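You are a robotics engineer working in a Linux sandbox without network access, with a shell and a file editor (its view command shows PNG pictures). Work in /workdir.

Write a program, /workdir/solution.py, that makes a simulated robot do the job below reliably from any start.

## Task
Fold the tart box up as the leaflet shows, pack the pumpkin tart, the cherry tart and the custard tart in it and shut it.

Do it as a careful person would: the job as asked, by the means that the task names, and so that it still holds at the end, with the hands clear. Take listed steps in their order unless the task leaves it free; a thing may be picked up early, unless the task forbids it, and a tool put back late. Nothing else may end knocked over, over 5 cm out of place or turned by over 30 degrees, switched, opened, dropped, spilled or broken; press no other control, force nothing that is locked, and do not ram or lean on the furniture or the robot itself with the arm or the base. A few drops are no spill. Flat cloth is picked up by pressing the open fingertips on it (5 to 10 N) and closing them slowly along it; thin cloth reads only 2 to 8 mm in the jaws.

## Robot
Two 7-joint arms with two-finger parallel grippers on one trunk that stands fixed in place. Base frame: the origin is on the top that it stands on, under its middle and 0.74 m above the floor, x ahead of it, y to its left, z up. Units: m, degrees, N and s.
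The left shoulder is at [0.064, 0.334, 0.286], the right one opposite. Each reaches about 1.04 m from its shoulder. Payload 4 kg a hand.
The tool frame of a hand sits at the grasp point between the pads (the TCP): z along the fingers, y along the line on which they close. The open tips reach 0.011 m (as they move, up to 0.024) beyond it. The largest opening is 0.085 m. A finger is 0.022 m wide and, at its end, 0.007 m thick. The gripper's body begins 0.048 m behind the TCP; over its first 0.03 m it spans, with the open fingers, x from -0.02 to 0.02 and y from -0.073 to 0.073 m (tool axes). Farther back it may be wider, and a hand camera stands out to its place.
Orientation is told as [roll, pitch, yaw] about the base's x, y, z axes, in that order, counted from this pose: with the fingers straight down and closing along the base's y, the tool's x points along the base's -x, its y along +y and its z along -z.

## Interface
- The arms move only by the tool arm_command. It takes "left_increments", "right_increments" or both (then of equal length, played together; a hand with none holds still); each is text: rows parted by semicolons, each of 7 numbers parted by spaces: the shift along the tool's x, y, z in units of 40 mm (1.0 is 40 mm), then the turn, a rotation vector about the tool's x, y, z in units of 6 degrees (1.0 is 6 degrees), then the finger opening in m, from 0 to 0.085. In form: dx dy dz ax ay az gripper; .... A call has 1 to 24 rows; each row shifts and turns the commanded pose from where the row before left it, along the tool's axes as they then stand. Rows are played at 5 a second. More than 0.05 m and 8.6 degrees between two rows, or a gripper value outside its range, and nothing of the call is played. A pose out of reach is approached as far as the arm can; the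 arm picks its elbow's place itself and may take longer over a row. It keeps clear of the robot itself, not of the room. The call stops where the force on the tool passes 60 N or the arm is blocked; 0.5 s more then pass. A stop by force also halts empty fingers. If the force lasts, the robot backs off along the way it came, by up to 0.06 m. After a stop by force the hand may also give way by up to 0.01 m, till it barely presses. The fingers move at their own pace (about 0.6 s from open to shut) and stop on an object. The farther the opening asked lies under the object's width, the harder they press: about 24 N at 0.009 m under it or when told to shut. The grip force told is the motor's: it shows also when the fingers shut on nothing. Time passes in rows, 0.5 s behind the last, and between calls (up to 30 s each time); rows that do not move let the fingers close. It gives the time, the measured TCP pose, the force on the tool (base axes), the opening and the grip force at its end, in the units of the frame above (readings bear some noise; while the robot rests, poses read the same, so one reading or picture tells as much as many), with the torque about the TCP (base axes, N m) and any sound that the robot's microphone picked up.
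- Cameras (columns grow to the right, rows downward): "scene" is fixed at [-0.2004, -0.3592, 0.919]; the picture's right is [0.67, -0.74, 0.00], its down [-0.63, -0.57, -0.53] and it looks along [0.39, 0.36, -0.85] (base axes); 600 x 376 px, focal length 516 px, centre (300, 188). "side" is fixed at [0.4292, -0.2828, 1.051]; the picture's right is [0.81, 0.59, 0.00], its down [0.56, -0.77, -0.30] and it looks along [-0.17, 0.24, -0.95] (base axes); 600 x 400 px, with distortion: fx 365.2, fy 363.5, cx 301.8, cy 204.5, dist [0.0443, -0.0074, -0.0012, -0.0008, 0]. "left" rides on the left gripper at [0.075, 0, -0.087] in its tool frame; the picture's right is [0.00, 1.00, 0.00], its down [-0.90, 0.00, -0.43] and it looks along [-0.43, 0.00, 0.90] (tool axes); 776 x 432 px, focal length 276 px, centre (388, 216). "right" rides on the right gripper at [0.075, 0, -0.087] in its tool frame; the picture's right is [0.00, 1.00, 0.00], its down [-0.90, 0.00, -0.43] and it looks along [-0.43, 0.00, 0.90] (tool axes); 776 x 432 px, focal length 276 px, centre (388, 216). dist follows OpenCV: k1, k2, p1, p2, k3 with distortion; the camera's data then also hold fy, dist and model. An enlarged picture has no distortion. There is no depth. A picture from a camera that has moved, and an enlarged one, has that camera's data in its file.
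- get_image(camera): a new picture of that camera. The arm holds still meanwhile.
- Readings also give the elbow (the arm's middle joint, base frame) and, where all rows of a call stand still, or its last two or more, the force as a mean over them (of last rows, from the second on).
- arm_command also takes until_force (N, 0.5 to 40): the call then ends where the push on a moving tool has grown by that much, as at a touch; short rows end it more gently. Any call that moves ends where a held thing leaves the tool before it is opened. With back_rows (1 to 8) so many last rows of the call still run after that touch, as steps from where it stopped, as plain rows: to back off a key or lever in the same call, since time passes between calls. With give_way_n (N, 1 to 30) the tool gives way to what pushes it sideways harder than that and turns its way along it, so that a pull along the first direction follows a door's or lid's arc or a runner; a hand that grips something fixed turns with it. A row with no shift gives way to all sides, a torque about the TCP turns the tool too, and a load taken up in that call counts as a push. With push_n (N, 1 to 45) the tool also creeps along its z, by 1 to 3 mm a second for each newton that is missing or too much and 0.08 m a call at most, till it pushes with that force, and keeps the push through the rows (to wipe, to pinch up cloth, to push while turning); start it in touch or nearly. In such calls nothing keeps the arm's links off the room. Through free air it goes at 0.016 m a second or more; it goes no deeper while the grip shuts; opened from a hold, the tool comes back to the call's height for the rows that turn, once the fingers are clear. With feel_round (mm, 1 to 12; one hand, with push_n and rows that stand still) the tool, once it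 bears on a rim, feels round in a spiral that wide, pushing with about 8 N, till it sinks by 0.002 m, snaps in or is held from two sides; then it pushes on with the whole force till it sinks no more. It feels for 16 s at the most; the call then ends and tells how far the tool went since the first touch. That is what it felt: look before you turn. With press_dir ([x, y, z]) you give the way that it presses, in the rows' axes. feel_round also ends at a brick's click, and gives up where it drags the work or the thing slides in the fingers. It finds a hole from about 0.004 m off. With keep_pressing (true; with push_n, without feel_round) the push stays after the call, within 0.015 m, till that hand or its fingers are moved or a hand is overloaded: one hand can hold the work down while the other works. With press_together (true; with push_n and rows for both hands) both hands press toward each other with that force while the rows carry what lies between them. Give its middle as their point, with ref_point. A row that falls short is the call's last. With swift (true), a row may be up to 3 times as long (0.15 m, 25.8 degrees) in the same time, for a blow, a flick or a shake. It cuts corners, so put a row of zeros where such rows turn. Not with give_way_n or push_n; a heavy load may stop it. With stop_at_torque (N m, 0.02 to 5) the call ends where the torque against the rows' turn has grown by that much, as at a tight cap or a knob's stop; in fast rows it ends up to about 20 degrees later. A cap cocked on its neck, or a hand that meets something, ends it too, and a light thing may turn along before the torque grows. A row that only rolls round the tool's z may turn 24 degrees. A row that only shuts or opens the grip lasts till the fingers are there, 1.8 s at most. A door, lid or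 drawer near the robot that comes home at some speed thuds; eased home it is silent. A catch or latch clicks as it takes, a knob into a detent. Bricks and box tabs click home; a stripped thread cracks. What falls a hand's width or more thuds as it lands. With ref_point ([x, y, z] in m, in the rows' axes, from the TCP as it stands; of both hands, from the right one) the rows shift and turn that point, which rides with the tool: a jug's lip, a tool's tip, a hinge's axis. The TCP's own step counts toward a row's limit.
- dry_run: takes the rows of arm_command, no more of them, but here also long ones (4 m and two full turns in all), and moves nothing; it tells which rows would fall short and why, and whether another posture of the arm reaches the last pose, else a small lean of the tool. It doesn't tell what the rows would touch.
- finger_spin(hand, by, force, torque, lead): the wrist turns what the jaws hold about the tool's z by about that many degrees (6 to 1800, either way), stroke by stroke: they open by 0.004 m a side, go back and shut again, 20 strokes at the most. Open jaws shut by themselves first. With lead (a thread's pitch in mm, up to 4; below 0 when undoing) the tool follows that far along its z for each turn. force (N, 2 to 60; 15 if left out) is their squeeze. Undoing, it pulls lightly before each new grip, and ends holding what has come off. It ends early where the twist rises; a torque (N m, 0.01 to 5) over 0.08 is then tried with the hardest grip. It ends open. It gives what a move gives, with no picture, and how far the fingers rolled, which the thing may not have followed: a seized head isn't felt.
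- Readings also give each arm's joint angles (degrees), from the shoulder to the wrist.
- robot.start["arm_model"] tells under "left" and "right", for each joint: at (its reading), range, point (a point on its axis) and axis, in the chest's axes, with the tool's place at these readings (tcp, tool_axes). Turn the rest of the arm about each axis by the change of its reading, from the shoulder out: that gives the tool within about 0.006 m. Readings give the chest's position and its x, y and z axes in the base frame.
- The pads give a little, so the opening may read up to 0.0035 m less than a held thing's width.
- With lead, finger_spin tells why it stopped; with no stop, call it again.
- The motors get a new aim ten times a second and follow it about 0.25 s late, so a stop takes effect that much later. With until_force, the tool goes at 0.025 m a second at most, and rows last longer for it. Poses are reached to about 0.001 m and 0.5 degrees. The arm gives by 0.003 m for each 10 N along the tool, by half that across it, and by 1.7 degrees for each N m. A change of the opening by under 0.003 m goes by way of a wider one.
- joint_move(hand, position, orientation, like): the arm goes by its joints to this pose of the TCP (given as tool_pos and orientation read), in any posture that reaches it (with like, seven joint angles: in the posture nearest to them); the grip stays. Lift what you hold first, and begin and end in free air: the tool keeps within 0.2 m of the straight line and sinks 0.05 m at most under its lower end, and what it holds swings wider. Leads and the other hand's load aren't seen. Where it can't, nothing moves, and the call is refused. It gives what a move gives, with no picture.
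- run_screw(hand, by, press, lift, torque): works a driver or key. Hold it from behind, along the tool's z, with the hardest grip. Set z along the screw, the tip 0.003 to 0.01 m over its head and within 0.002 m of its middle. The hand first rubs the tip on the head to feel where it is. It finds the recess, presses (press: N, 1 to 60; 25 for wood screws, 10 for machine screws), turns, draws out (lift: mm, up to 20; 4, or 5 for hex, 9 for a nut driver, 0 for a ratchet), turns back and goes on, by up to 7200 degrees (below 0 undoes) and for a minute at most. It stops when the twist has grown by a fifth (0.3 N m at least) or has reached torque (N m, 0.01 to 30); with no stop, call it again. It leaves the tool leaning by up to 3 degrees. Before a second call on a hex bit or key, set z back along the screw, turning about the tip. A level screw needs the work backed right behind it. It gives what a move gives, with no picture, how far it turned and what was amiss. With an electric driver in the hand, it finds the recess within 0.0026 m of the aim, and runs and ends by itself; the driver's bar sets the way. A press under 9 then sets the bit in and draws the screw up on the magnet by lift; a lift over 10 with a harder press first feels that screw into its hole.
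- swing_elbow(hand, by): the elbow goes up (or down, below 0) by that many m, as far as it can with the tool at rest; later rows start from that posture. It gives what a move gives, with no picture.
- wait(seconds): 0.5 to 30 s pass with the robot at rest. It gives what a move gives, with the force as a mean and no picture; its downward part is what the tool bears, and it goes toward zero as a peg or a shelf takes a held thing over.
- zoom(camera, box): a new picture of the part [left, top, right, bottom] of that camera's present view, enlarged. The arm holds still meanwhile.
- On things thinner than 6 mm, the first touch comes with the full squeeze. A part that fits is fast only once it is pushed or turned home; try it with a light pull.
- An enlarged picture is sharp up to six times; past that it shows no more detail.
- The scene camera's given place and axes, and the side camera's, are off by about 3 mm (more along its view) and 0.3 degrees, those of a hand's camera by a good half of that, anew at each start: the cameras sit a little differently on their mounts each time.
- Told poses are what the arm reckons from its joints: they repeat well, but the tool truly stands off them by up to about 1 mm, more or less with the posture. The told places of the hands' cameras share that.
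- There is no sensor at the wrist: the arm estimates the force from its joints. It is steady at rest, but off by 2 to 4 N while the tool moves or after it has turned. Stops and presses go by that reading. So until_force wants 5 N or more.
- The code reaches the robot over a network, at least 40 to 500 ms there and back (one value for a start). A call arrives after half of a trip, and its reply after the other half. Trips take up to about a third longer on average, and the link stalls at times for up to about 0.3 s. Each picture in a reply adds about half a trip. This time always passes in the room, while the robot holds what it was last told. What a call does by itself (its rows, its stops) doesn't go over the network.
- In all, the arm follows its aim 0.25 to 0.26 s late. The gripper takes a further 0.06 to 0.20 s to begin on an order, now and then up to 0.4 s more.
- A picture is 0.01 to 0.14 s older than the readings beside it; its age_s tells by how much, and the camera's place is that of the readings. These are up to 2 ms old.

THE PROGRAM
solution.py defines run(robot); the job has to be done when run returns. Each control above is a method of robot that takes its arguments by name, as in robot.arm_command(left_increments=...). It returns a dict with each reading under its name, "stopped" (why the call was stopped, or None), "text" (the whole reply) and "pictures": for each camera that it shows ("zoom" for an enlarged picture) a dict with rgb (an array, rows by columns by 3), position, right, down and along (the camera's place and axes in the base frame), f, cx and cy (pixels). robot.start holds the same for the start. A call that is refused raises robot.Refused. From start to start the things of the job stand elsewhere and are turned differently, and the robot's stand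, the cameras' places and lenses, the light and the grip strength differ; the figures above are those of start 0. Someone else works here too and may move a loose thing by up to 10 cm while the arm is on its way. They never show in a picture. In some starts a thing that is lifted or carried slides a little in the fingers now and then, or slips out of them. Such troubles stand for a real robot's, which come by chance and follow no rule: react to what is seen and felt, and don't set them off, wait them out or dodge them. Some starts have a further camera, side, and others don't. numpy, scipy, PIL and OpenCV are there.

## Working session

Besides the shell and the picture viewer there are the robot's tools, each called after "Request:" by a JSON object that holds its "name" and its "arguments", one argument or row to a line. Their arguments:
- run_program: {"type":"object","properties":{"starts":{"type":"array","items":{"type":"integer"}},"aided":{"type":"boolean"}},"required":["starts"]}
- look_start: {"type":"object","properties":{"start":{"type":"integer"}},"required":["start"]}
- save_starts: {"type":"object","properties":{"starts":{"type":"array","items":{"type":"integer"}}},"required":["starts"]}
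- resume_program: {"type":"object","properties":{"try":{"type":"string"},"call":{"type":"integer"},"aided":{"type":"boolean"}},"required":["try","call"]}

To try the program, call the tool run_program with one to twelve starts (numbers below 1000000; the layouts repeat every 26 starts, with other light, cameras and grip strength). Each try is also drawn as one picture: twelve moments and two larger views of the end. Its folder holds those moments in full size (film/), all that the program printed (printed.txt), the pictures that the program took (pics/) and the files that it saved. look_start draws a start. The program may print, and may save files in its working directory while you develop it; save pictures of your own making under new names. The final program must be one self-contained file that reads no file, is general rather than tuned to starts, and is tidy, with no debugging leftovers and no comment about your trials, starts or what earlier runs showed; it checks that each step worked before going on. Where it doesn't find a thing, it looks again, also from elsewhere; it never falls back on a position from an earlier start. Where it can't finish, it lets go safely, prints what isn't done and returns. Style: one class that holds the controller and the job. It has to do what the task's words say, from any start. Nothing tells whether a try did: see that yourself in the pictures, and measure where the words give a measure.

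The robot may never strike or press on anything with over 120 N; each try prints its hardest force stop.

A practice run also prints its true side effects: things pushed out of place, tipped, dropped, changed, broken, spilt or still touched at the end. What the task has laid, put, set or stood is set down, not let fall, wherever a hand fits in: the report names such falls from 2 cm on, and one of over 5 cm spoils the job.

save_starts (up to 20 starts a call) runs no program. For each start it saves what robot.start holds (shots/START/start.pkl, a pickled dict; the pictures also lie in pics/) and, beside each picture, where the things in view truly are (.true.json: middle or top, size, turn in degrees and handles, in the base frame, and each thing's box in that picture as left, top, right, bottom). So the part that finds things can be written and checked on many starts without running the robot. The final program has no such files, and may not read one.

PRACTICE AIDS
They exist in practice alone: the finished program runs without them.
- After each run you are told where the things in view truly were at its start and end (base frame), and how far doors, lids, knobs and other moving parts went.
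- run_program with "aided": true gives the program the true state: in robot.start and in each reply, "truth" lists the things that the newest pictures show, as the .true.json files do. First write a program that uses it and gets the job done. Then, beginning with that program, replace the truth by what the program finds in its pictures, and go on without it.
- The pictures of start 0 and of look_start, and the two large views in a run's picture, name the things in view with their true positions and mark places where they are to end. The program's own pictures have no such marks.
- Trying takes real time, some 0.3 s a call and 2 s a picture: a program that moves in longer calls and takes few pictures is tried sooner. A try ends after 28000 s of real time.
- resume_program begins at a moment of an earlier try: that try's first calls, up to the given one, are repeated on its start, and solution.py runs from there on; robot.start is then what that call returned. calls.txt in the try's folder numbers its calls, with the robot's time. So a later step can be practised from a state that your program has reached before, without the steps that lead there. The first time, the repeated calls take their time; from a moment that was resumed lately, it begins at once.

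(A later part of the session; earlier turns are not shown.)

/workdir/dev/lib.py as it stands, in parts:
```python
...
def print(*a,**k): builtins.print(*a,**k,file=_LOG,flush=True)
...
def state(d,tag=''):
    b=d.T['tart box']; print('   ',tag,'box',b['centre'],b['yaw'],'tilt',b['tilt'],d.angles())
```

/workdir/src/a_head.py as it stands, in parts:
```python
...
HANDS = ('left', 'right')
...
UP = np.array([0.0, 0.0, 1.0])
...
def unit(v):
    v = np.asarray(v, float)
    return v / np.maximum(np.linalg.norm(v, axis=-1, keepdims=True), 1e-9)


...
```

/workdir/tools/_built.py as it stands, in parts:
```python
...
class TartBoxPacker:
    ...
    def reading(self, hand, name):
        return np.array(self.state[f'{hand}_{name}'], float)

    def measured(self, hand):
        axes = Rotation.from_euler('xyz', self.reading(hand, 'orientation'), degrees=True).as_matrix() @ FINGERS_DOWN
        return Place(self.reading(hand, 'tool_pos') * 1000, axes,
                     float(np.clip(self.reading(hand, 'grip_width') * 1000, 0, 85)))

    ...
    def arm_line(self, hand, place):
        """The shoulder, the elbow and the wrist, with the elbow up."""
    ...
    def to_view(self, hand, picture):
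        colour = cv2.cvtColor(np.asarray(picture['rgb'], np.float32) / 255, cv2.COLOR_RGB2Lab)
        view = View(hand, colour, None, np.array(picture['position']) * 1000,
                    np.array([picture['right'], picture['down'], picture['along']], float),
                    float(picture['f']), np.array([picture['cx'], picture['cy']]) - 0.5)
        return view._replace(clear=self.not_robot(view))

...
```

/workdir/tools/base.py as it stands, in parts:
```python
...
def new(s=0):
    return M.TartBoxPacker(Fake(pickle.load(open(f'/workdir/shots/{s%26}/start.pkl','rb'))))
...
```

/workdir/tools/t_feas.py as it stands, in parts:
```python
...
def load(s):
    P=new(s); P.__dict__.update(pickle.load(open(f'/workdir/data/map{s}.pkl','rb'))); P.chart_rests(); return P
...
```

Request:
{"name": "run_program", "arguments": {
  "starts": [0,7],
  "aided": true
}}

```text
start 0: the program ran to its end; ended at 279 s after 104 calls; force stops 0; side effects: none; picture: runs/047_start0/film.png
truly, at the start (base frame, m): tart box middle [0.212, 0.1, 0.002], turned 54.0 degrees; pumpkin tart middle [0.342, -0.288, 0.019], turned 44.0 degrees; tart box inside top [0.21, 0.101, 0.003], turned 54.0 degrees; cherry tart middle [0.283, -0.226, 0.019], turned 44.0 degrees; custard tart middle [0.223, -0.164, 0.019], turned 44.0 degrees; tart box inner wall middle [0.329, 0.016, 0.002], turned to 0.0 degrees (shut 90.0, open 0.0); tart box wall top middle [0.31, 0.03, 0.002], turned to -0.0 degrees (shut 90.0, open 0.0); tart box front wall middle [0.291, 0.044, 0.002], turned to -0.0 degrees (shut 90.0, open 0.0); tart board middle [0.283, -0.226, 0.005], turned 44.0 degrees; tart box right front ear middle [0.353, 0.128, 0.002], turned to -0.0 degrees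 (shut 90.0, open 0.0); tart box left front ear middle [0.231, -0.042, 0.002], turned to -0.0 degrees (shut 90.0, open 0.0); tart box right side middle [0.273, 0.185, 0.002], turned to 0.0 degrees (shut 90.0, open 0.0); tart box left side middle [0.151, 0.015, 0.002], turned to 0.0 degrees (shut 90.0, open 0.0); tart box back wall middle [0.133, 0.157, 0.002], turned to -0.0 degrees (shut 90.0, open 0.0); tart box right back ear middle [0.194, 0.241, 0.002], turned to 0.0 degrees (shut 90.0, open 0.0); tart box left back ear middle [0.072, 0.072, 0.002], turned to 0.0 degrees (shut 90.0, open 0.0)
truly, at the end (base frame, m): tart box middle [0.361, 0.084, 0.002], turned 22.0 degrees; pumpkin tart middle [0.342, -0.288, 0.019], turned 44.0 degrees; cherry tart middle [0.283, -0.226, 0.019], turned 44.0 degrees; custard tart middle [0.223, -0.164, 0.019], turned 44.0 degrees; tart box right side middle [0.441, 0.117, 0.022], turned to 82.1 degrees (shut 90.0, open 0.0); tart box left side middle [0.265, 0.044, 0.002], turned to 0.6 degrees (shut 90.0, open 0.0); tart box right front ear middle [0.479, 0.026, 0.022], turned to -0.6 degrees (shut 90.0, open 0.0); tart box right back ear middle [0.405, 0.206, 0.022], turned to -0.7 degrees (shut 90.0, open 0.0); tart box front wall middle [0.398, -0.006, 0.002], turned to 0.0 degrees (shut 90.0, open 0.0); tart box back wall middle [0.324, 0.174, 0.002], turned to 0.0 degrees (shut 90.0, open 0.0); tart box left back ear middle [0.228, 0.133, 0.002], turned to 0.2 degrees (shut 90.0, open 0.0); tart box left front ear middle [0.303, -0.047, 0.002], turned to 0.1 degrees (shut 90.0, open 0.0); tart box wall top middle [0.408, -0.028, 0.002], turned to 0.0 degrees (shut 90.0, open 0.0); tart box inner wall middle [0.417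, -0.05, 0.002], turned to -0.0 degrees (shut 90.0, open 0.0); tart box right lid wing middle [0.375, 0.298, 0.002], turned to 0.4 degrees (shut 90.0, open 0.0); tart box lid middle [0.289, 0.259, 0.002], turned to -0.0 degrees (shut 90.0, open 0.0)
truly, parts that move: tart box inner wall turns from 90 (shut) to 0 (open) degrees: 0 at the start, 0 to 0 on the way, -0 at the end; tart box wall top turns from 90 (shut) to 0 (open) degrees: -0 at the start, -0 to -0 on the way, 0 at the end; tart box front wall turns from 90 (shut) to 0 (open) degrees: -0 at the start, -0 to 0.1 on the way, 0 at the end; tart box right front ear turns from 90 (shut) to 0 (open) degrees: -0 at the start, -8.2 to 0.1 on the way, -0.6 at the end; tart box left front ear turns from 90 (shut) to 0 (open) degrees: -0 at the start, -0 to 0.1 on the way, 0.1 at the end; tart box right side turns from 90 (shut) to 0 (open) degrees: 0 at the start, 0 to 138.2 on the way, 82.1 at the end; tart box left side turns from 90 (shut) to 0 (open) degrees: 0 at the start, 0 to 0.6 on the way, 0.6 at the end; tart box back wall turns from 90 (shut) to 0 (open) degrees: -0 at the start, -0.1 to 0.3 on the way, 0 at the end

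start 7: the program ran to its end; ended at 439 s after 267 calls; force stops 1, the hardest at 60 N; side effects: none; picture: runs/047_start7/film.png
truly, at the start (base frame, m): tart box middle [0.114, 0.179, 0.002], turned -132.0 degrees; pumpkin tart middle [0.299, 0.386, 0.019], turned -63.0 degrees; tart box inside top [0.116, 0.178, 0.003], turned -132.0 degrees; cherry tart middle [0.375, 0.425, 0.019], turned -63.0 degrees; custard tart middle [0.452, 0.464, 0.019], turned -63.0 degrees; tart box leaflet middle [0.461, -0.044, 0.133], turned -137.0 degrees; tart board middle [0.375, 0.425, 0.005], turned -63.0 degrees; tart box left lid wing middle [0.321, 0.123, 0.002], turned to 0.0 degrees (shut 90.0, open 0.0); tart box lid flap middle [0.321, -0.004, 0.002], turned to 0.0 degrees (shut 90.0, open 0.0); tart box lid middle [0.256, 0.054, 0.002], turned to 0.0 degrees (shut 90.0, open 0.0); tart box left back ear middle [0.256, 0.193, 0.002], turned to 0.0 degrees (shut 90.0, open 0.0); tart box back wall middle [0.187, 0.115, 0.002], turned to -0.0 degrees (shut 90.0, open 0.0); tart box right lid wing middle [0.195, -0.019, 0.002], turned to 0.0 degrees (shut 90.0, open 0.0); tart box right back ear middle [0.117, 0.037, 0.002], turned to 0.0 degrees (shut 90.0, open 0.0); tart box left side middle [0.184, 0.258, 0.002], turned to 0.0 degrees (shut 90.0, open 0.0); tart box right side middle [0.045, 0.101, 0.002], turned to 0.0 degrees (shut 90.0, open 0.0)
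truly, at the end (base frame, m): tart box middle [0.339, 0.189, 0.002], turned 111.0 degrees; pumpkin tart middle [0.299, 0.386, 0.019], turned -63.0 degrees; tart box inside top [0.338, 0.189, 0.003], turned 111.0 degrees; tart box right lid wing middle [0.128, 0.206, 0.012], turned to 43.0 degrees (shut 90.0, open 0.0); tart box lid flap middle [0.081, 0.091, 0.002], turned to 0.8 degrees (shut 90.0, open 0.0); tart box lid middle [0.162, 0.122, 0.002], turned to 0.3 degrees (shut 90.0, open 0.0); tart box left lid wing middle [0.193, 0.033, 0.002], turned to 0.5 degrees (shut 90.0, open 0.0); tart box back wall middle [0.248, 0.155, 0.002], turned to -0.3 degrees (shut 90.0, open 0.0); tart box right back ear middle [0.25, 0.221, 0.023], turned to 92.2 degrees (shut 90.0, open 0.0); tart box left back ear middle [0.293, 0.106, 0.023], turned to 90.7 degrees (shut 90.0, open 0.0); tart box right side middle [0.31, 0.268, 0.022], turned to 88.5 degrees (shut 90.0, open 0.0); tart box left side middle [0.369, 0.11, 0.022], turned to 88.5 degrees (shut 90.0, open 0.0); tart box leaflet middle [0.461, -0.044, 0.133], turned -137.0 degrees; tart box right front ear middle [0.387, 0.27, 0.023], turned to 89.5 degrees (shut 90.0, open 0.0); tart box inner wall middle [0.405, 0.214, 0.023], turned to 98.1 degrees (shut 90.0, open 0.0); tart box wall top middle [0.408, 0.215, 0.043], turned to 80.8 degrees (shut 90.0, open 0.0)
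truly, parts that move: tart box left lid wing turns from 90 (shut) to 0 (open) degrees: 0 at the start, -0.1 to 0.5 on the way, 0.5 at the end; tart box lid flap turns from 90 (shut) to 0 (open) degrees: 0 at the start, 0 to 0.8 on the way, 0.8 at the end; tart box lid turns from 90 (shut) to 0 (open) degrees: 0 at the start, -0.2 to 0.9 on the way, 0.3 at the end; tart box left back ear turns from 90 (shut) to 0 (open) degrees: 0 at the start, -0.8 to 160.7 on the way, 90.7 at the end; tart box back wall turns from 90 (shut) to 0 (open) degrees: -0 at the start, -1.2 to 0.8 on the way, -0.3 at the end; tart box right lid wing turns from 90 (shut) to 0 (open) degrees: 0 at the start, 0 to 88.4 on the way, 43 at the end; tart box right back ear turns from 90 (shut) to 0 (open) degrees: 0 at the start, -4.2 to 162.5 on the way, 92.2 at the end; tart box left side turns from 90 (shut) to 0 (open) degrees: 0 at the start, 0 to 134.6 on the way, 88.5 at the end
the left wing: stopped in row 11 (right hand): the force on the tool passed its limit at 60 N (the readings are from after the stop); the commanded pose is now the measured one
```

```bash
cd /workdir; for s in 0 7; do cut -c1-170 runs/047_start$s/log.txt | sed 's/array//g'; echo; done
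```

```text
[11 t20] stock [212.9 100.   54.3] board [ 283.  -224.6  -45. ] {'custard': ([ 223.5, -164.9]), 'cherry': ([ 283. , -228.6]), 'pumpkin': ([ 344.6, -287.8])
[11 t20] plan 2 cost 5.2 moves 1 4s
[11 t20] plan 2 cost 5.2 moves 1 4s
[11 t20] STEP the right side wall
[11 t20] plan 17 cost 15.2 moves 3 18s
[11 t20] shift right [  0. 160.] to [320.9  46.   54.3]
[14 t56]   look moved[-1.3  0.4  0.3] viserr[ 0.3  0.9 -0.3]  | true  
[21 t68]   look moved[-22.3  12.   -1.2] viserr[ 19.9 -14.1  -0. ]  | true  
[21 t68] plan 17 cost 12.1 moves 2 19s
[21 t68]   way left 0 1 slack 19
[24 t91]   look moved[0. 0. 0.] viserr[1.3 0.3 0. ]  | true  
[29 t98]   look moved[ 0.  0. -0.] viserr[ 1.5  0.4 -0. ]  | true  
[39 t130]   look moved[0.  0.4 0.2] viserr[ 1.9  0.6 -0.1]  | true s+=82 
[39 t130] STEP the left side wall
[39 t130] shift right [ 84. -25.] to [352.6  76.  383.1]
[42 t135]   look moved[ 0.  0. -0.] viserr[ 0.6  0.8 -0. ]  | true  
[49 t145]   look moved[ 0.   0.4 -0.3] viserr[0.8 0.5 0.1]  | true  
[49 t145]   way left 0 9 slack 18
[53 t156]   look moved[0. 0. 0.] viserr[ 0.1 -0.3  0.1]  | true  
[58 t162]   look moved[ 0.8  1.  -0. ] viserr[-0.4 -0.6  0.1]  | true  
[68 t195]   look moved[2.6 2.  0.2] viserr[ 0.2 -0.1 -0. ] s-=76 | true s-=0 
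[68 t195] FAILED s+=82
[68 t195] STEP the left side wall
[68 t195]   way left 0 9 slack 18
[71 t197]   look moved[0. 0. 0.] viserr[ 0.2 -0.2  0. ]  | true  
[76 t204]   look moved[0.8 0.8 0.1] viserr[-0.2 -0.5 -0.1]  | true  
[86 t236]   look moved[ 1.8  0.8 -0.5] viserr[0.3 0.1 0. ] s-=78 | true s-=0 
[86 t236] FAILED s+=82
[86 t236] STEP the left side wall
[86 t236]   way left 0 9 slack 18
[89 t239]   look moved[ 0.  0. -0.] viserr[ 0.3 -0.2  0. ]  | true  
[94 t245]   look moved[0.8 1.  0. ] viserr[-0.3 -0.7  0. ]  | true  
[104 t277]   look moved[ 2.   2.  -0.1] viserr[-0.1 -0.3  0.1] s-=76 | true s-=1 
[104 t277] FAILED s+=82
[104 t277] gave up
[104 t277] END s+=82 real 608

[13 t22] stock [ 113.4  179.1 -131.6] board [374.6 425.2  27. ] {'pumpkin': ([297.4, 386.8]), 'cherry': ([374.6, 425.2]), 'custard': ([451.7, 463. ])}
[13 t22] plan 2 cost 13.6 moves 2 2s
[13 t22] plan 2 cost 28.5 moves 1 2s
[13 t22] STEP the right side wall
[13 t22] plan 17 cost 45.2 moves 9 11s
[13 t22] shift right [  0. 230.] to [ 131.4  233.1 -131.6]
[17 t51]   look moved[ 1.  -0.1  0. ] viserr[-0.7 -0.1 -0. ]  | true  
[24 t59]   look moved[ -6.2 -17.3   2.4] viserr[ 5.9 17.9 -2.7]  | true  
[24 t59] plan 17 cost 45.7 moves 8 13s
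[24 t59] shift right [  0. 230.] to [ 143.2  215.8 -129.2]
[27 t72]   look moved[0. 0. 0.] viserr[-0.4 -0.6  0.1]  | true  
[34 t79]   look moved[-4.6  1.2  0.2] viserr[-0.6 -0.5  0.1]  | true  
[34 t79]   way right 5 9 slack 5
[37 t84]   look moved[-0. -0.  0.] viserr[ 0.1 -0.1  0.1]  | true  
[42 t88]   look moved[0. 0. 0.] viserr[-0.  -0.1  0.1]  | true  
[52 t117]   look moved[0.6 0.4 0.3] viserr[-0.1 -0.1 -0. ]  | true s+=81 
[52 t117] STEP the left side wall
[52 t117] shift right [ 84. -25.] to [125.2 125.8 130.8]
[55 t120]   look moved[0. 0. 0.] viserr[-0.3 -0.1 -0.1]  | true  
[62 t131]   look moved[ 0.6  0.2 -0.2] viserr[ 0.  -0.8  0.1]  | true  
[62 t131]   way left 0 6 slack 18
[66 t141]   look moved[0. 0. 0.] viserr[-0.2 -0.8  0.1]  | true  
[71 t145]   look moved[0. 0. 0.] viserr[-0.3 -0.4  0.1]  | true  
[81 t173]   look moved[-2.8  2.4 -1.7] viserr[ 0.  -0.3  0. ]  | true s-=71 
[81 t173] FAILED s+=81 s-=71
[81 t173] STEP the left side wall
[81 t173]   way left 0 6 slack 15
[84 t175]   look moved[0. 0. 0.] viserr[ 0.1 -0.3 -0. ]  | true  
[89 t179]   look moved[ 0.   0.4 -0.1] viserr[-0.2 -0.5  0.1]  | true  
[96 t202]   look moved[-1.   2.  -0.6] viserr[-0.3 -0.3  0.1]  | true s-=80 
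[96 t202] STEP the right back ear
[96 t202]   way right 1 3 slack 10
[99 t205]   look moved[0. 0. 0.] viserr[-0.1 -0.1  0.1]  | true  
[104 t209]   look moved[0. 0. 0.] viserr[0.2 0.  0.1]  | true  
[110 t219]   look moved[0. 0. 0.] viserr[-0.1  0.   0.1]  | true be+=92 
[110 t219] STEP the left back ear
[110 t219] shift right [-84. -25.] to [179.2  89.8 120.8]
[113 t223]   look moved[0. 0. 0.] viserr[-0.4 -0.3  0. ]  | true  
[120 t231]   look moved[ 0.8  0.4 -0.2] viserr[-0.3 -0.4 -0. ]  | true  
[120 t231]   way right 1 9 slack 11
[124 t240]   look moved[0. 0. 0.] viserr[-0.5 -0.  -0. ]  | true  
[129 t244]   look moved[ 0.  0. -0.] viserr[-0.2  0.2 -0. ]  | true  
[135 t254]   look moved[0. 0. 0.] viserr[-0.3 -0.2 -0.1] s-=3 be-=5 | true be-=91 
[135 t254] STEP the left front ear
[135 t254] shift right [-84. -25.] to [161.2 107.8 120.8]
[138 t260]   look moved[ 0.  0. -0.] viserr[-0.3 -0.4 -0.1]  | true  
[145 t269]   look moved[ 1.  -0.4  0. ] viserr[ 0.  -0.5 -0.1]  | true  
[145 t269]   way left 3 0 slack 23
[149 t277]   look moved[0. 0. 0.] viserr[ 0.2 -0.2 -0.1]  | true  
[154 t281]   look moved[0. 0. 0.] viserr[ 0.1  0.1 -0.1]  | true  
[160 t291]   look moved[-0.2  0.6 -0.1] viserr[ 0.2 -0.6  0. ]  | true fe-=86 
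[160 t291] STEP the right front ear
[160 t291] shift right [ 84. -25.] to [323.2 143.8 120.8]
[163 t296]   look moved[0. 0. 0.] viserr[ 0.6 -1.   0.1]  | true  
[170 t306]   look moved[ 0.8 -0.4 -0. ] viserr[ 0.1 -0.6 -0. ] s+=-6 | true  
[170 t306]   way left 0 2 slack 13
[174 t315]   look moved[ 0.  0. -0.] viserr[-0.3 -0.  -0. ]  | true  
[179 t319]   look moved[0.  0.2 0. ] viserr[ 0.1  0.4 -0. ]  | true  
[185 t329]   look moved[0.2 0.4 0. ] viserr[-0.3 -0.2 -0. ]  | true fe+=86 
[185 t329] STEP the front wall
[185 t329]   way left 0 0 slack 13
[188 t332]   look moved[0. 0. 0.] viserr[-0.5 -0.4  0. ]  | true  
[193 t336]   look moved[ 0.8  1.  -0.1] viserr[-0.7 -0.3  0. ]  | true  
[203 t358] heard heard: click, click
[206 t360]   look moved[ 0.2  1.4 -0.4] viserr[-0.5 -0.1  0.1] s+=-15 s-=-13 fe+=-4 fe-=-3 | true front=89 inner=97 
[206 t360] STEP the right wing
[206 t360]   way right 2 7 slack 14
[209 t364]   look moved[0. 0. 0.] viserr[ 0.2 -0.3  0.1]  | true  
[214 t368]   look moved[0. 0. 0.] viserr[ 0.1 -0.   0.2]  | true  
[223 t379]   look moved[ 1.5 -2.  -0.1] viserr[ 0.2 -0.3  0.1]  | true w+=43 
[223 t379] STEP the left wing
[223 t379] shift right [ 45. -73.] to [341.2 179.8 110.8]
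[227 t389]   look moved[ 0.  0. -0.] viserr[ 0.1 -0.6  0.1]  | true  
[234 t397]   look moved[-0.4 -0.2  0.1] viserr[ 0.3 -0.2  0. ]  | true  
[234 t397]   way left 2 6 slack 10
[239 t411]   look moved[ 0.1 -0.  -0. ] viserr[-0.7 -0.1 -0. ]  | true  
[244 t415]   look moved[ 0.   0.2 -0.1] viserr[-0.6  0.2  0.2]  | true  
[247 t421] TROUBLE stopped in row 11 (right hand): the force on the tool passed its limit at 60 N (the readings are from after the stop); the commanded pose is now the me
[250 t422]   look moved[-1.   6.5  0.1] viserr[-0.1 -2.  -0.5]  | true w-=-0 
[250 t422] STEP the left wing
[250 t422]   way left 2 6 slack 9
[253 t424]   look moved[0. 0. 0.] viserr[-0.6 -0.1 -0.1]  | true  
[258 t428]   look moved[-0.2  0.2 -0.1] viserr[-0.4  0.4  0.1]  | true  
[267 t439]   look moved[-0.2  2.7 -0. ] viserr[-0.5 -0.3 -0. ] w-=37 | true w-=0 
[267 t439] FAILED s+=88 s-=88 fe+=90 fe-=90 be+=92 be-=91 front=92 rim=79 inner=96 w+=43
[267 t439] gave up
[267 t439] END s+=88 s-=88 fe+=90 fe-=90 be+=92 be-=91 front=92 rim=79 inner=96 w+=43 real 984
```

```bash
cd /workdir; awk '$1>=14 && $1<=21 || $1>=30&&$1<=37 || $1>=53 && $1<=66' runs/047_start0/trace.txt | grep -v '^##' | cut -c1-150; echo; awk '$1>=240 && $1<=265' runs/047_start7/trace.txt | grep -v '^##'| cut -c1-150
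```

```text
15 t59 hold_down<shift_box r [  0.3 160.2  10.6] F[ 1.4 -1.8  0.4] g0.0 el105 
16 t60 feel_down<hold_down r [  0.5 160.1   2. ] F[-1.1 -0.8  0.7] g0.0 el103 stopped in row 1 (right hand): the force on the tool changed by as much 
17 t62 hold_down<shift_box r [  0.7 160.    1.7] F[-5.7 -4.1 16.9] g0.0 el102 
18 t66 shift_box<shift_box r [21.5 46.2  1.7] F[-0.9  6.8 16.3] g0.0 el102 
19 t68 lift_hands<shift_box r [  0.  162.4  64.3] F[-0.2 -0.2  0.7] g0.0 el101 
30 t101 raise_edge<fold l [142.4   0.1   5.7] F[-0.8  2.   0.5] g0.0 el23 
31 t103 feel_down<feel_table l [142.3  -0.2  -0.5] F[ 0.6 -0.8  0.9] g0.0 el22 stopped in row 1 (left hand): the force on the tool changed by as much 
32 t106 raise_edge<fold l [127.    0.4  24. ] F[-0.5 -2.3 -0.5] g0.0 el21 
33 t107 raise_edge<fold l [136.1   0.7   1.1] F[ 1.2  1.  -0.8] g0.0 el19 
34 t111 fold l [77.3 -0.1 19.9] F[10.  -1.3  3.2] g0.0 el14 
35 t127 pause<fold l [76.2 -0.  19.7] F[10.4  0.4  5.4] g0.0 el15 r [-55.8   0.2   1.4] F[-10.8  -0.3  44.6] g0.0 el35 
36 t129 fold l [130.1   0.6  35. ] F[-0.6 -1.5  0.9] g0.0 el19 
37 t130 lift_hands<check l [129.4  -0.3  74.9] F[-0.1 -0.2  1.8] g0.0 el23 r [-55.8  -0.2  55.8] F[-0.1 -0.1 -0.3] g0.0 el36 
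54 t159 hold_down r [55.4  0.7 10.2] F[-0.6 -0.4  0.2] g0.0 el144 
55 t161 feel_down<hold_down r [55.4  0.3  4.5] F[-0.9 -1.2  0.9] g0.0 el144 stopped in row 1 (right hand): the force on the tool changed by as much as
56 t162 hold_down r [56.1  0.4  3.4] F[-11.3  -6.2  31.7] g0.0 el144 
59 t166 raise_edge<fold l [-142.1    0.9    5.8] F[ 2.1 -0.8 -0.5] g0.0 el82 
60 t167 feel_down<feel_table l [-142.     0.8   -0.5] F[-0.1 -1.1  2.2] g0.0 el81 stopped in row 1 (left hand): the force on the tool changed by as mu
61 t170 raise_edge<fold l [-127.7   -0.9   24.3] F[ 1.7 -0.4 -1.7] g0.0 el88 
62 t172 raise_edge<fold l [-135.7   -0.6    0.7] F[-0.8  0.2  0.2] g0.0 el82 
63 t175 fold l [-71.1  -1.1  19.2] F[-0.1  0.8  0.9] g0.0 el94 
64 t191 pause<fold l [-71.4  -0.9  19.1] F[0.7 0.8 0.6] g0.0 el93 r [62.7  3.2  2.6] F[-4.1 -3.1 42.2] g0.0 el144 
65 t193 fold l [-129.5   -1.1   34.9] F[1.1 0.4 0.8] g0.0 el92 
66 t195 lift_hands<check l [-129.6   -1.    74.7] F[ 0.8  0.2 -0.3] g0.0 el95 r [55.1 -0.8 47.8] F[ 0.7  1.1 -1.1] g0.0 el139 

240 t413 hold_down r [ 52.8 228.6  11.2] F[-1.1 -1.7  0.3] g0.0 el15 
241 t414 feel_down<hold_down r [ 53.8 228.7   4.1] F[0.5 0.9 2.3] g0.0 el16 stopped in row 1 (right hand): the force on the tool changed by as much as
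242 t415 hold_down r [ 53.9 228.7   2.6] F[-10.5   8.   36.7] g0.0 el16 
245 t417 raise_edge<fold l [-128.4  227.4    5.4] F[-1.2  0.2  0.7] g0.0 el36 
246 t418 feel_down<feel_table l [-129.7  227.5   -0.7] F[1.7 0.3 0.9] g0.0 el35 stopped in row 1 (left hand): the force on the tool changed by as much
247 t421 raise_edge<fold l [-114.5  227.7   19.6] F[ 1.  -0.1 -2.1] g0.0 el38 stopped in row 11 (right hand): the force on the tool passed its limit a
248 t422 lift_hands<withdraw l [-115.   227.6   75.8] F[ 0.9 -0.9 -2. ] g0.0 el41 r [ 58.3 227.2  74.8] F[ 1.1  1.  -1. ] g0.0 el10 
251 t424 travel l [-129.4  228.2   69.6] F[ 1.5 -1.5 -1.5] g0.0 el41 r [ 53.5 228.7  73.3] F[1.5 2.8 1.3] g0.0 el9 
254 t426 hold_down r [ 53.5 228.2   9.7] F[-0.2  1.4  1.6] g0.0 el12 
255 t427 feel_down<hold_down r [ 53.3 228.3   4.2] F[0.4 0.1 2.3] g0.0 el12 stopped in row 1 (right hand): the force on the tool changed by as much as
256 t428 hold_down r [ 53.6 228.2   2.7] F[-10.4   5.1  35.6] g0.0 el13 
259 t430 raise_edge<fold l [-128.9  228.     6.1] F[ 0.7 -0.9 -1.1] g0.0 el38 
260 t431 feel_down<feel_table l [-128.9  227.7   -0.9] F[0.4 0.6 0.7] g0.0 el37 stopped in row 1 (left hand): the force on the tool changed by as much
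261 t434 raise_edge<fold l [-116.7  228.2   19.3] F[0.3 2.  0.4] g0.0 el38 
262 t435 raise_edge<fold l [-124.   228.6    1.6] F[-0.8  1.5 -0.5] g0.0 el36 
263 t437 fold l [-86.3 228.2  18.4] F[-0.4  0.6 -0.4] g0.0 el34 
264 t438 fold l [-120.8  228.    35.2] F[1.1 1.1 0.3] g0.0 el40 
265 t439 lift_hands<check l [-120.2  227.8   75.3] F[-0.3  1.7 -1.1] g0.0 el41 r [ 52.3 227.9  49.9] F[-0.7  0.7 -2.1] g0.0 el7 
```

```bash
cd /workdir/tools; cat > recs.py <<'E'
from base import *
import os
def getview(P,run,m):
    pic=dict(m['pic'],rgb=np.array(Image.open(f'{run}/pics/{m["n"]:03d}_{m["hand"]}.png').convert('RGB'))); P.state.update(m['r']); return P.to_view(m['hand'],pic)
def setup(run,rec):
    P=new(int(run.split('start')[-1])); P.pose=rec['pose'].copy(); P.folds=dict(rec['folds']); P.mount_error=rec['err'].copy(); P.mount_information=rec['info'].copy(); P.card_tint=dict(rec['tint']); P.tarts=dict(rec['tarts'])
    return P,[getview(P,run,m) for m in rec['views']]
def recs(run): return pickle.load(open(run+'/recs.pkl','rb'))
E
python - <<'E'
from recs import *
for run in ('/workdir/runs/047_start0','/workdir/runs/047_start7'):
    P=new(0); R=recs(run); print(sorted(os.listdir(run+'/pics'))[20:24],R[0]['views'][0]['n'])
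    for rec in R[::3]:
        m=rec['views'][0]; P.state.update(m['r']); o=[]
        for h in HANDS:
            sh,el,wr=P.arm_line(h,P.measured(h)); d=P.reading(h,'elbow')*1000-el; side=unit(np.cross(UP,wr-sh))*(1 if h=='left' else -1)
            o.append(f"{h[0]} out{d@side:.0f} dz{d[2]:.0f} {P.reading(h,'joint angles').round().astype(int)}")
        print(m['n'],*o)
E
```

```text
['017_left.json', '017_left.png', '018_right.json', '018_right.png'] 13
13 l out5 dz-1 [  17   -2   -2  117    0   66 -114] r out100 dz-20 [  69   46  -32   87   27   55 -100]
28 l out26 dz-1 [ 20  26  -8 120   6  34 -85] r out35 dz-2 [  53   39   -9  115   12   27 -138]
48 l out14 dz-0 [   7   -5   11  120    1   65 -116] r out37 dz-3 [  42   46  -11   77    9   57 -121]
67 l out94 dz-14 [ 34  29 -35 121  27  38  70] r out132 dz-42 [ 21  57 -42  77  21  59 -36]
85 l out98 dz-14 [ 33  29 -36 121  28  38  69] r out129 dz-41 [ 21  58 -41  75  20  60 -34]
103 l out103 dz-17 [ 31  30 -38 121  29  38  69] r out127 dz-39 [ 21  57 -41  76  20  60 -35]
['016_left.json', '016_left.png', '020_left.json', '020_left.png'] 16
16 l out-24 dz-1 [15  8 35 92 -4 81 71] r out49 dz-4 [ 46  33 -15 108  13  41 114]
33 l out-24 dz-1 [15  8 35 92 -4 81 71] r out60 dz-6 [ 45  39 -18  97  16  47 116]
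51 l out-46 dz-3 [ 41  23  23 138 -21  39 -52] r out-45 dz-2 [ 98  31  19 110 -14  41 -20]
65 l out9 dz1 [ 62  25  -1 122   1  33 -14] r out-12 dz1 [102  39   6  94  17  48  21]
83 l out10 dz-0 [ 62  25  -2 122   1  33 -14] r out-9 dz0 [101  40   5  93  18  49  19]
98 l out-0 dz1 [ 47  23   3 129 -17  42 -24] r out30 dz-1 [95 40 -8 92  7 49 22]
112 l out10 dz-1 [  39   -2   19  117    1   65 -116] r out-33 dz-2 [ 81  32  15 107 -12  43 -19]
128 l out1 dz0 [ 34  34   2 140 -42  22 -68] r out79 dz-9 [ 44  23 -33 132  25  31 114]
144 l out13 dz-0 [  43   -3   22  118    1   65 -116] r out-40 dz-2 [ 78  30  17 111 -13  41 -23]
159 l out-16 dz-1 [  54   21   11  128   -8   31 -113] r out64 dz-7 [ 72  37 -20 101  17  44  66]
173 l out-55 dz-3 [  30   21   30  133  -20   30 -106] r out89 dz-14 [ 40  41 -28  95  23  50 118]
187 l out-10 dz-0 [ 17  33   6 106  -5  41 -40] r out77 dz-11 [ 55  39 -24 100  35  41 112]
208 l out24 dz-1 [ 57  31  -7 113 -14  46 -52] r out24 dz-1 [85 36 -6 98  5 46 26]
226 l out43 dz-1 [  38  -18   12  128    4   69 -122] r out-88 dz-22 [  76   57   37   60  -32   72 -102]
243 l out39 dz-2 [ 62  28 -13 117  11  36 -14] r out-16 dz0 [99 47  7 95 16 44  3]
257 l out41 dz-3 [ 61  27 -14 119  11  35 -14] r out-13 dz0 [98 48  6 94 17 45  2]
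```

```bash
cd /workdir; grep -n "push_n" dev/*.py | grep -v keep_pressing | cut -c1-260; awk '$1>=17 && $1<=34' runs/047_start7/trace.txt | grep -v '^##' | cut -c1-110
```

```text
dev/e12.py:10:    d.go(h,(q,R),(q,rot(Z,-90)@R),(q,rot(Z,-184)@R),(np.array([.255,.095,p[2]]),None),push_n=16,step=.015,turn=8)
dev/e5.py:21:    d.go('right',(None,None),(None,None),push_n=15,quiet=False)
dev/e5.py:23:        d.go('right',(d.cmd['right'][0]-Y*.01,RR),push_n=15,step=.004,quiet=False); d.pic('scene'); state(d,'drag')
dev/e5.py:32:    d.go('right',(None,None),(None,None),push_n=10,quiet=False)
dev/e5.py:34:        d.go('right',(d.cmd['right'][0]-X*.01,RR),push_n=10,step=.004,quiet=False); print(d.brief('left')); state(d,'slide')
dev/lib.py:63:            if r['stopped'] or kw.get('push_n') or kw.get('give_way_n') or 'out of reach' in r['text']:
dev/ops.py:64:        s.go(h,(None,None),(None,None),push_n=force)
dev/ops.py:66:        s.go(h,(np.array([*c1,0])+D@(p-s.c),D@R),push_n=force,step=.01,turn=4,quiet=False)
18 t53 hold_down<shift_box r [  0.4 230.3  10.7] F[0.9 2.9 1.9] g0.0 el49 
19 t54 feel_down<hold_down r [ -0.1 229.1   2. ] F[-0.8 -1.9  0.4] g0.0 el49 stopped in row 1 (right hand): th
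20 t56 hold_down<shift_box r [ -0.1 229.4   1.6] F[ 3.3 -3.1 17.1] g0.0 el49 
21 t58 shift_box<shift_box r [-51.4 209.5   1.6] F[ 4.   2.4 13.8] g0.0 el52 
22 t59 lift_hands<shift_box r [  1.  230.2  68.9] F[-0.5 -1.2 -1.1] g0.0 el56 
25 t72 travel<travel_alone l [-344.2   91.9  319.3] F[-0.8  3.6 -1.5] g0.0 el24 r [ -0.4 230.8  67.3] F[ 0.2 -
28 t74 hold_down<shift_box r [ -0.5 229.4  11.1] F[-1.5 -2.4 -0.5] g0.0 el55 
29 t75 feel_down<hold_down r [ -0.3 229.9   1.9] F[0.6 0.6 1.5] g0.0 el55 stopped in row 1 (right hand): the f
30 t76 hold_down<shift_box r [ -0.3 229.9   1.5] F[ 4.3  0.6 16.6] g0.0 el55 
31 t77 shift_box<shift_box r [-12.2 240.3   1.4] F[ 4.6 -2.8 13.7] g0.0 el58 
32 t79 lift_hands<shift_box r [ -0.5 229.5  69.1] F[0.3 0.5 0.8] g0.0 el60 
```

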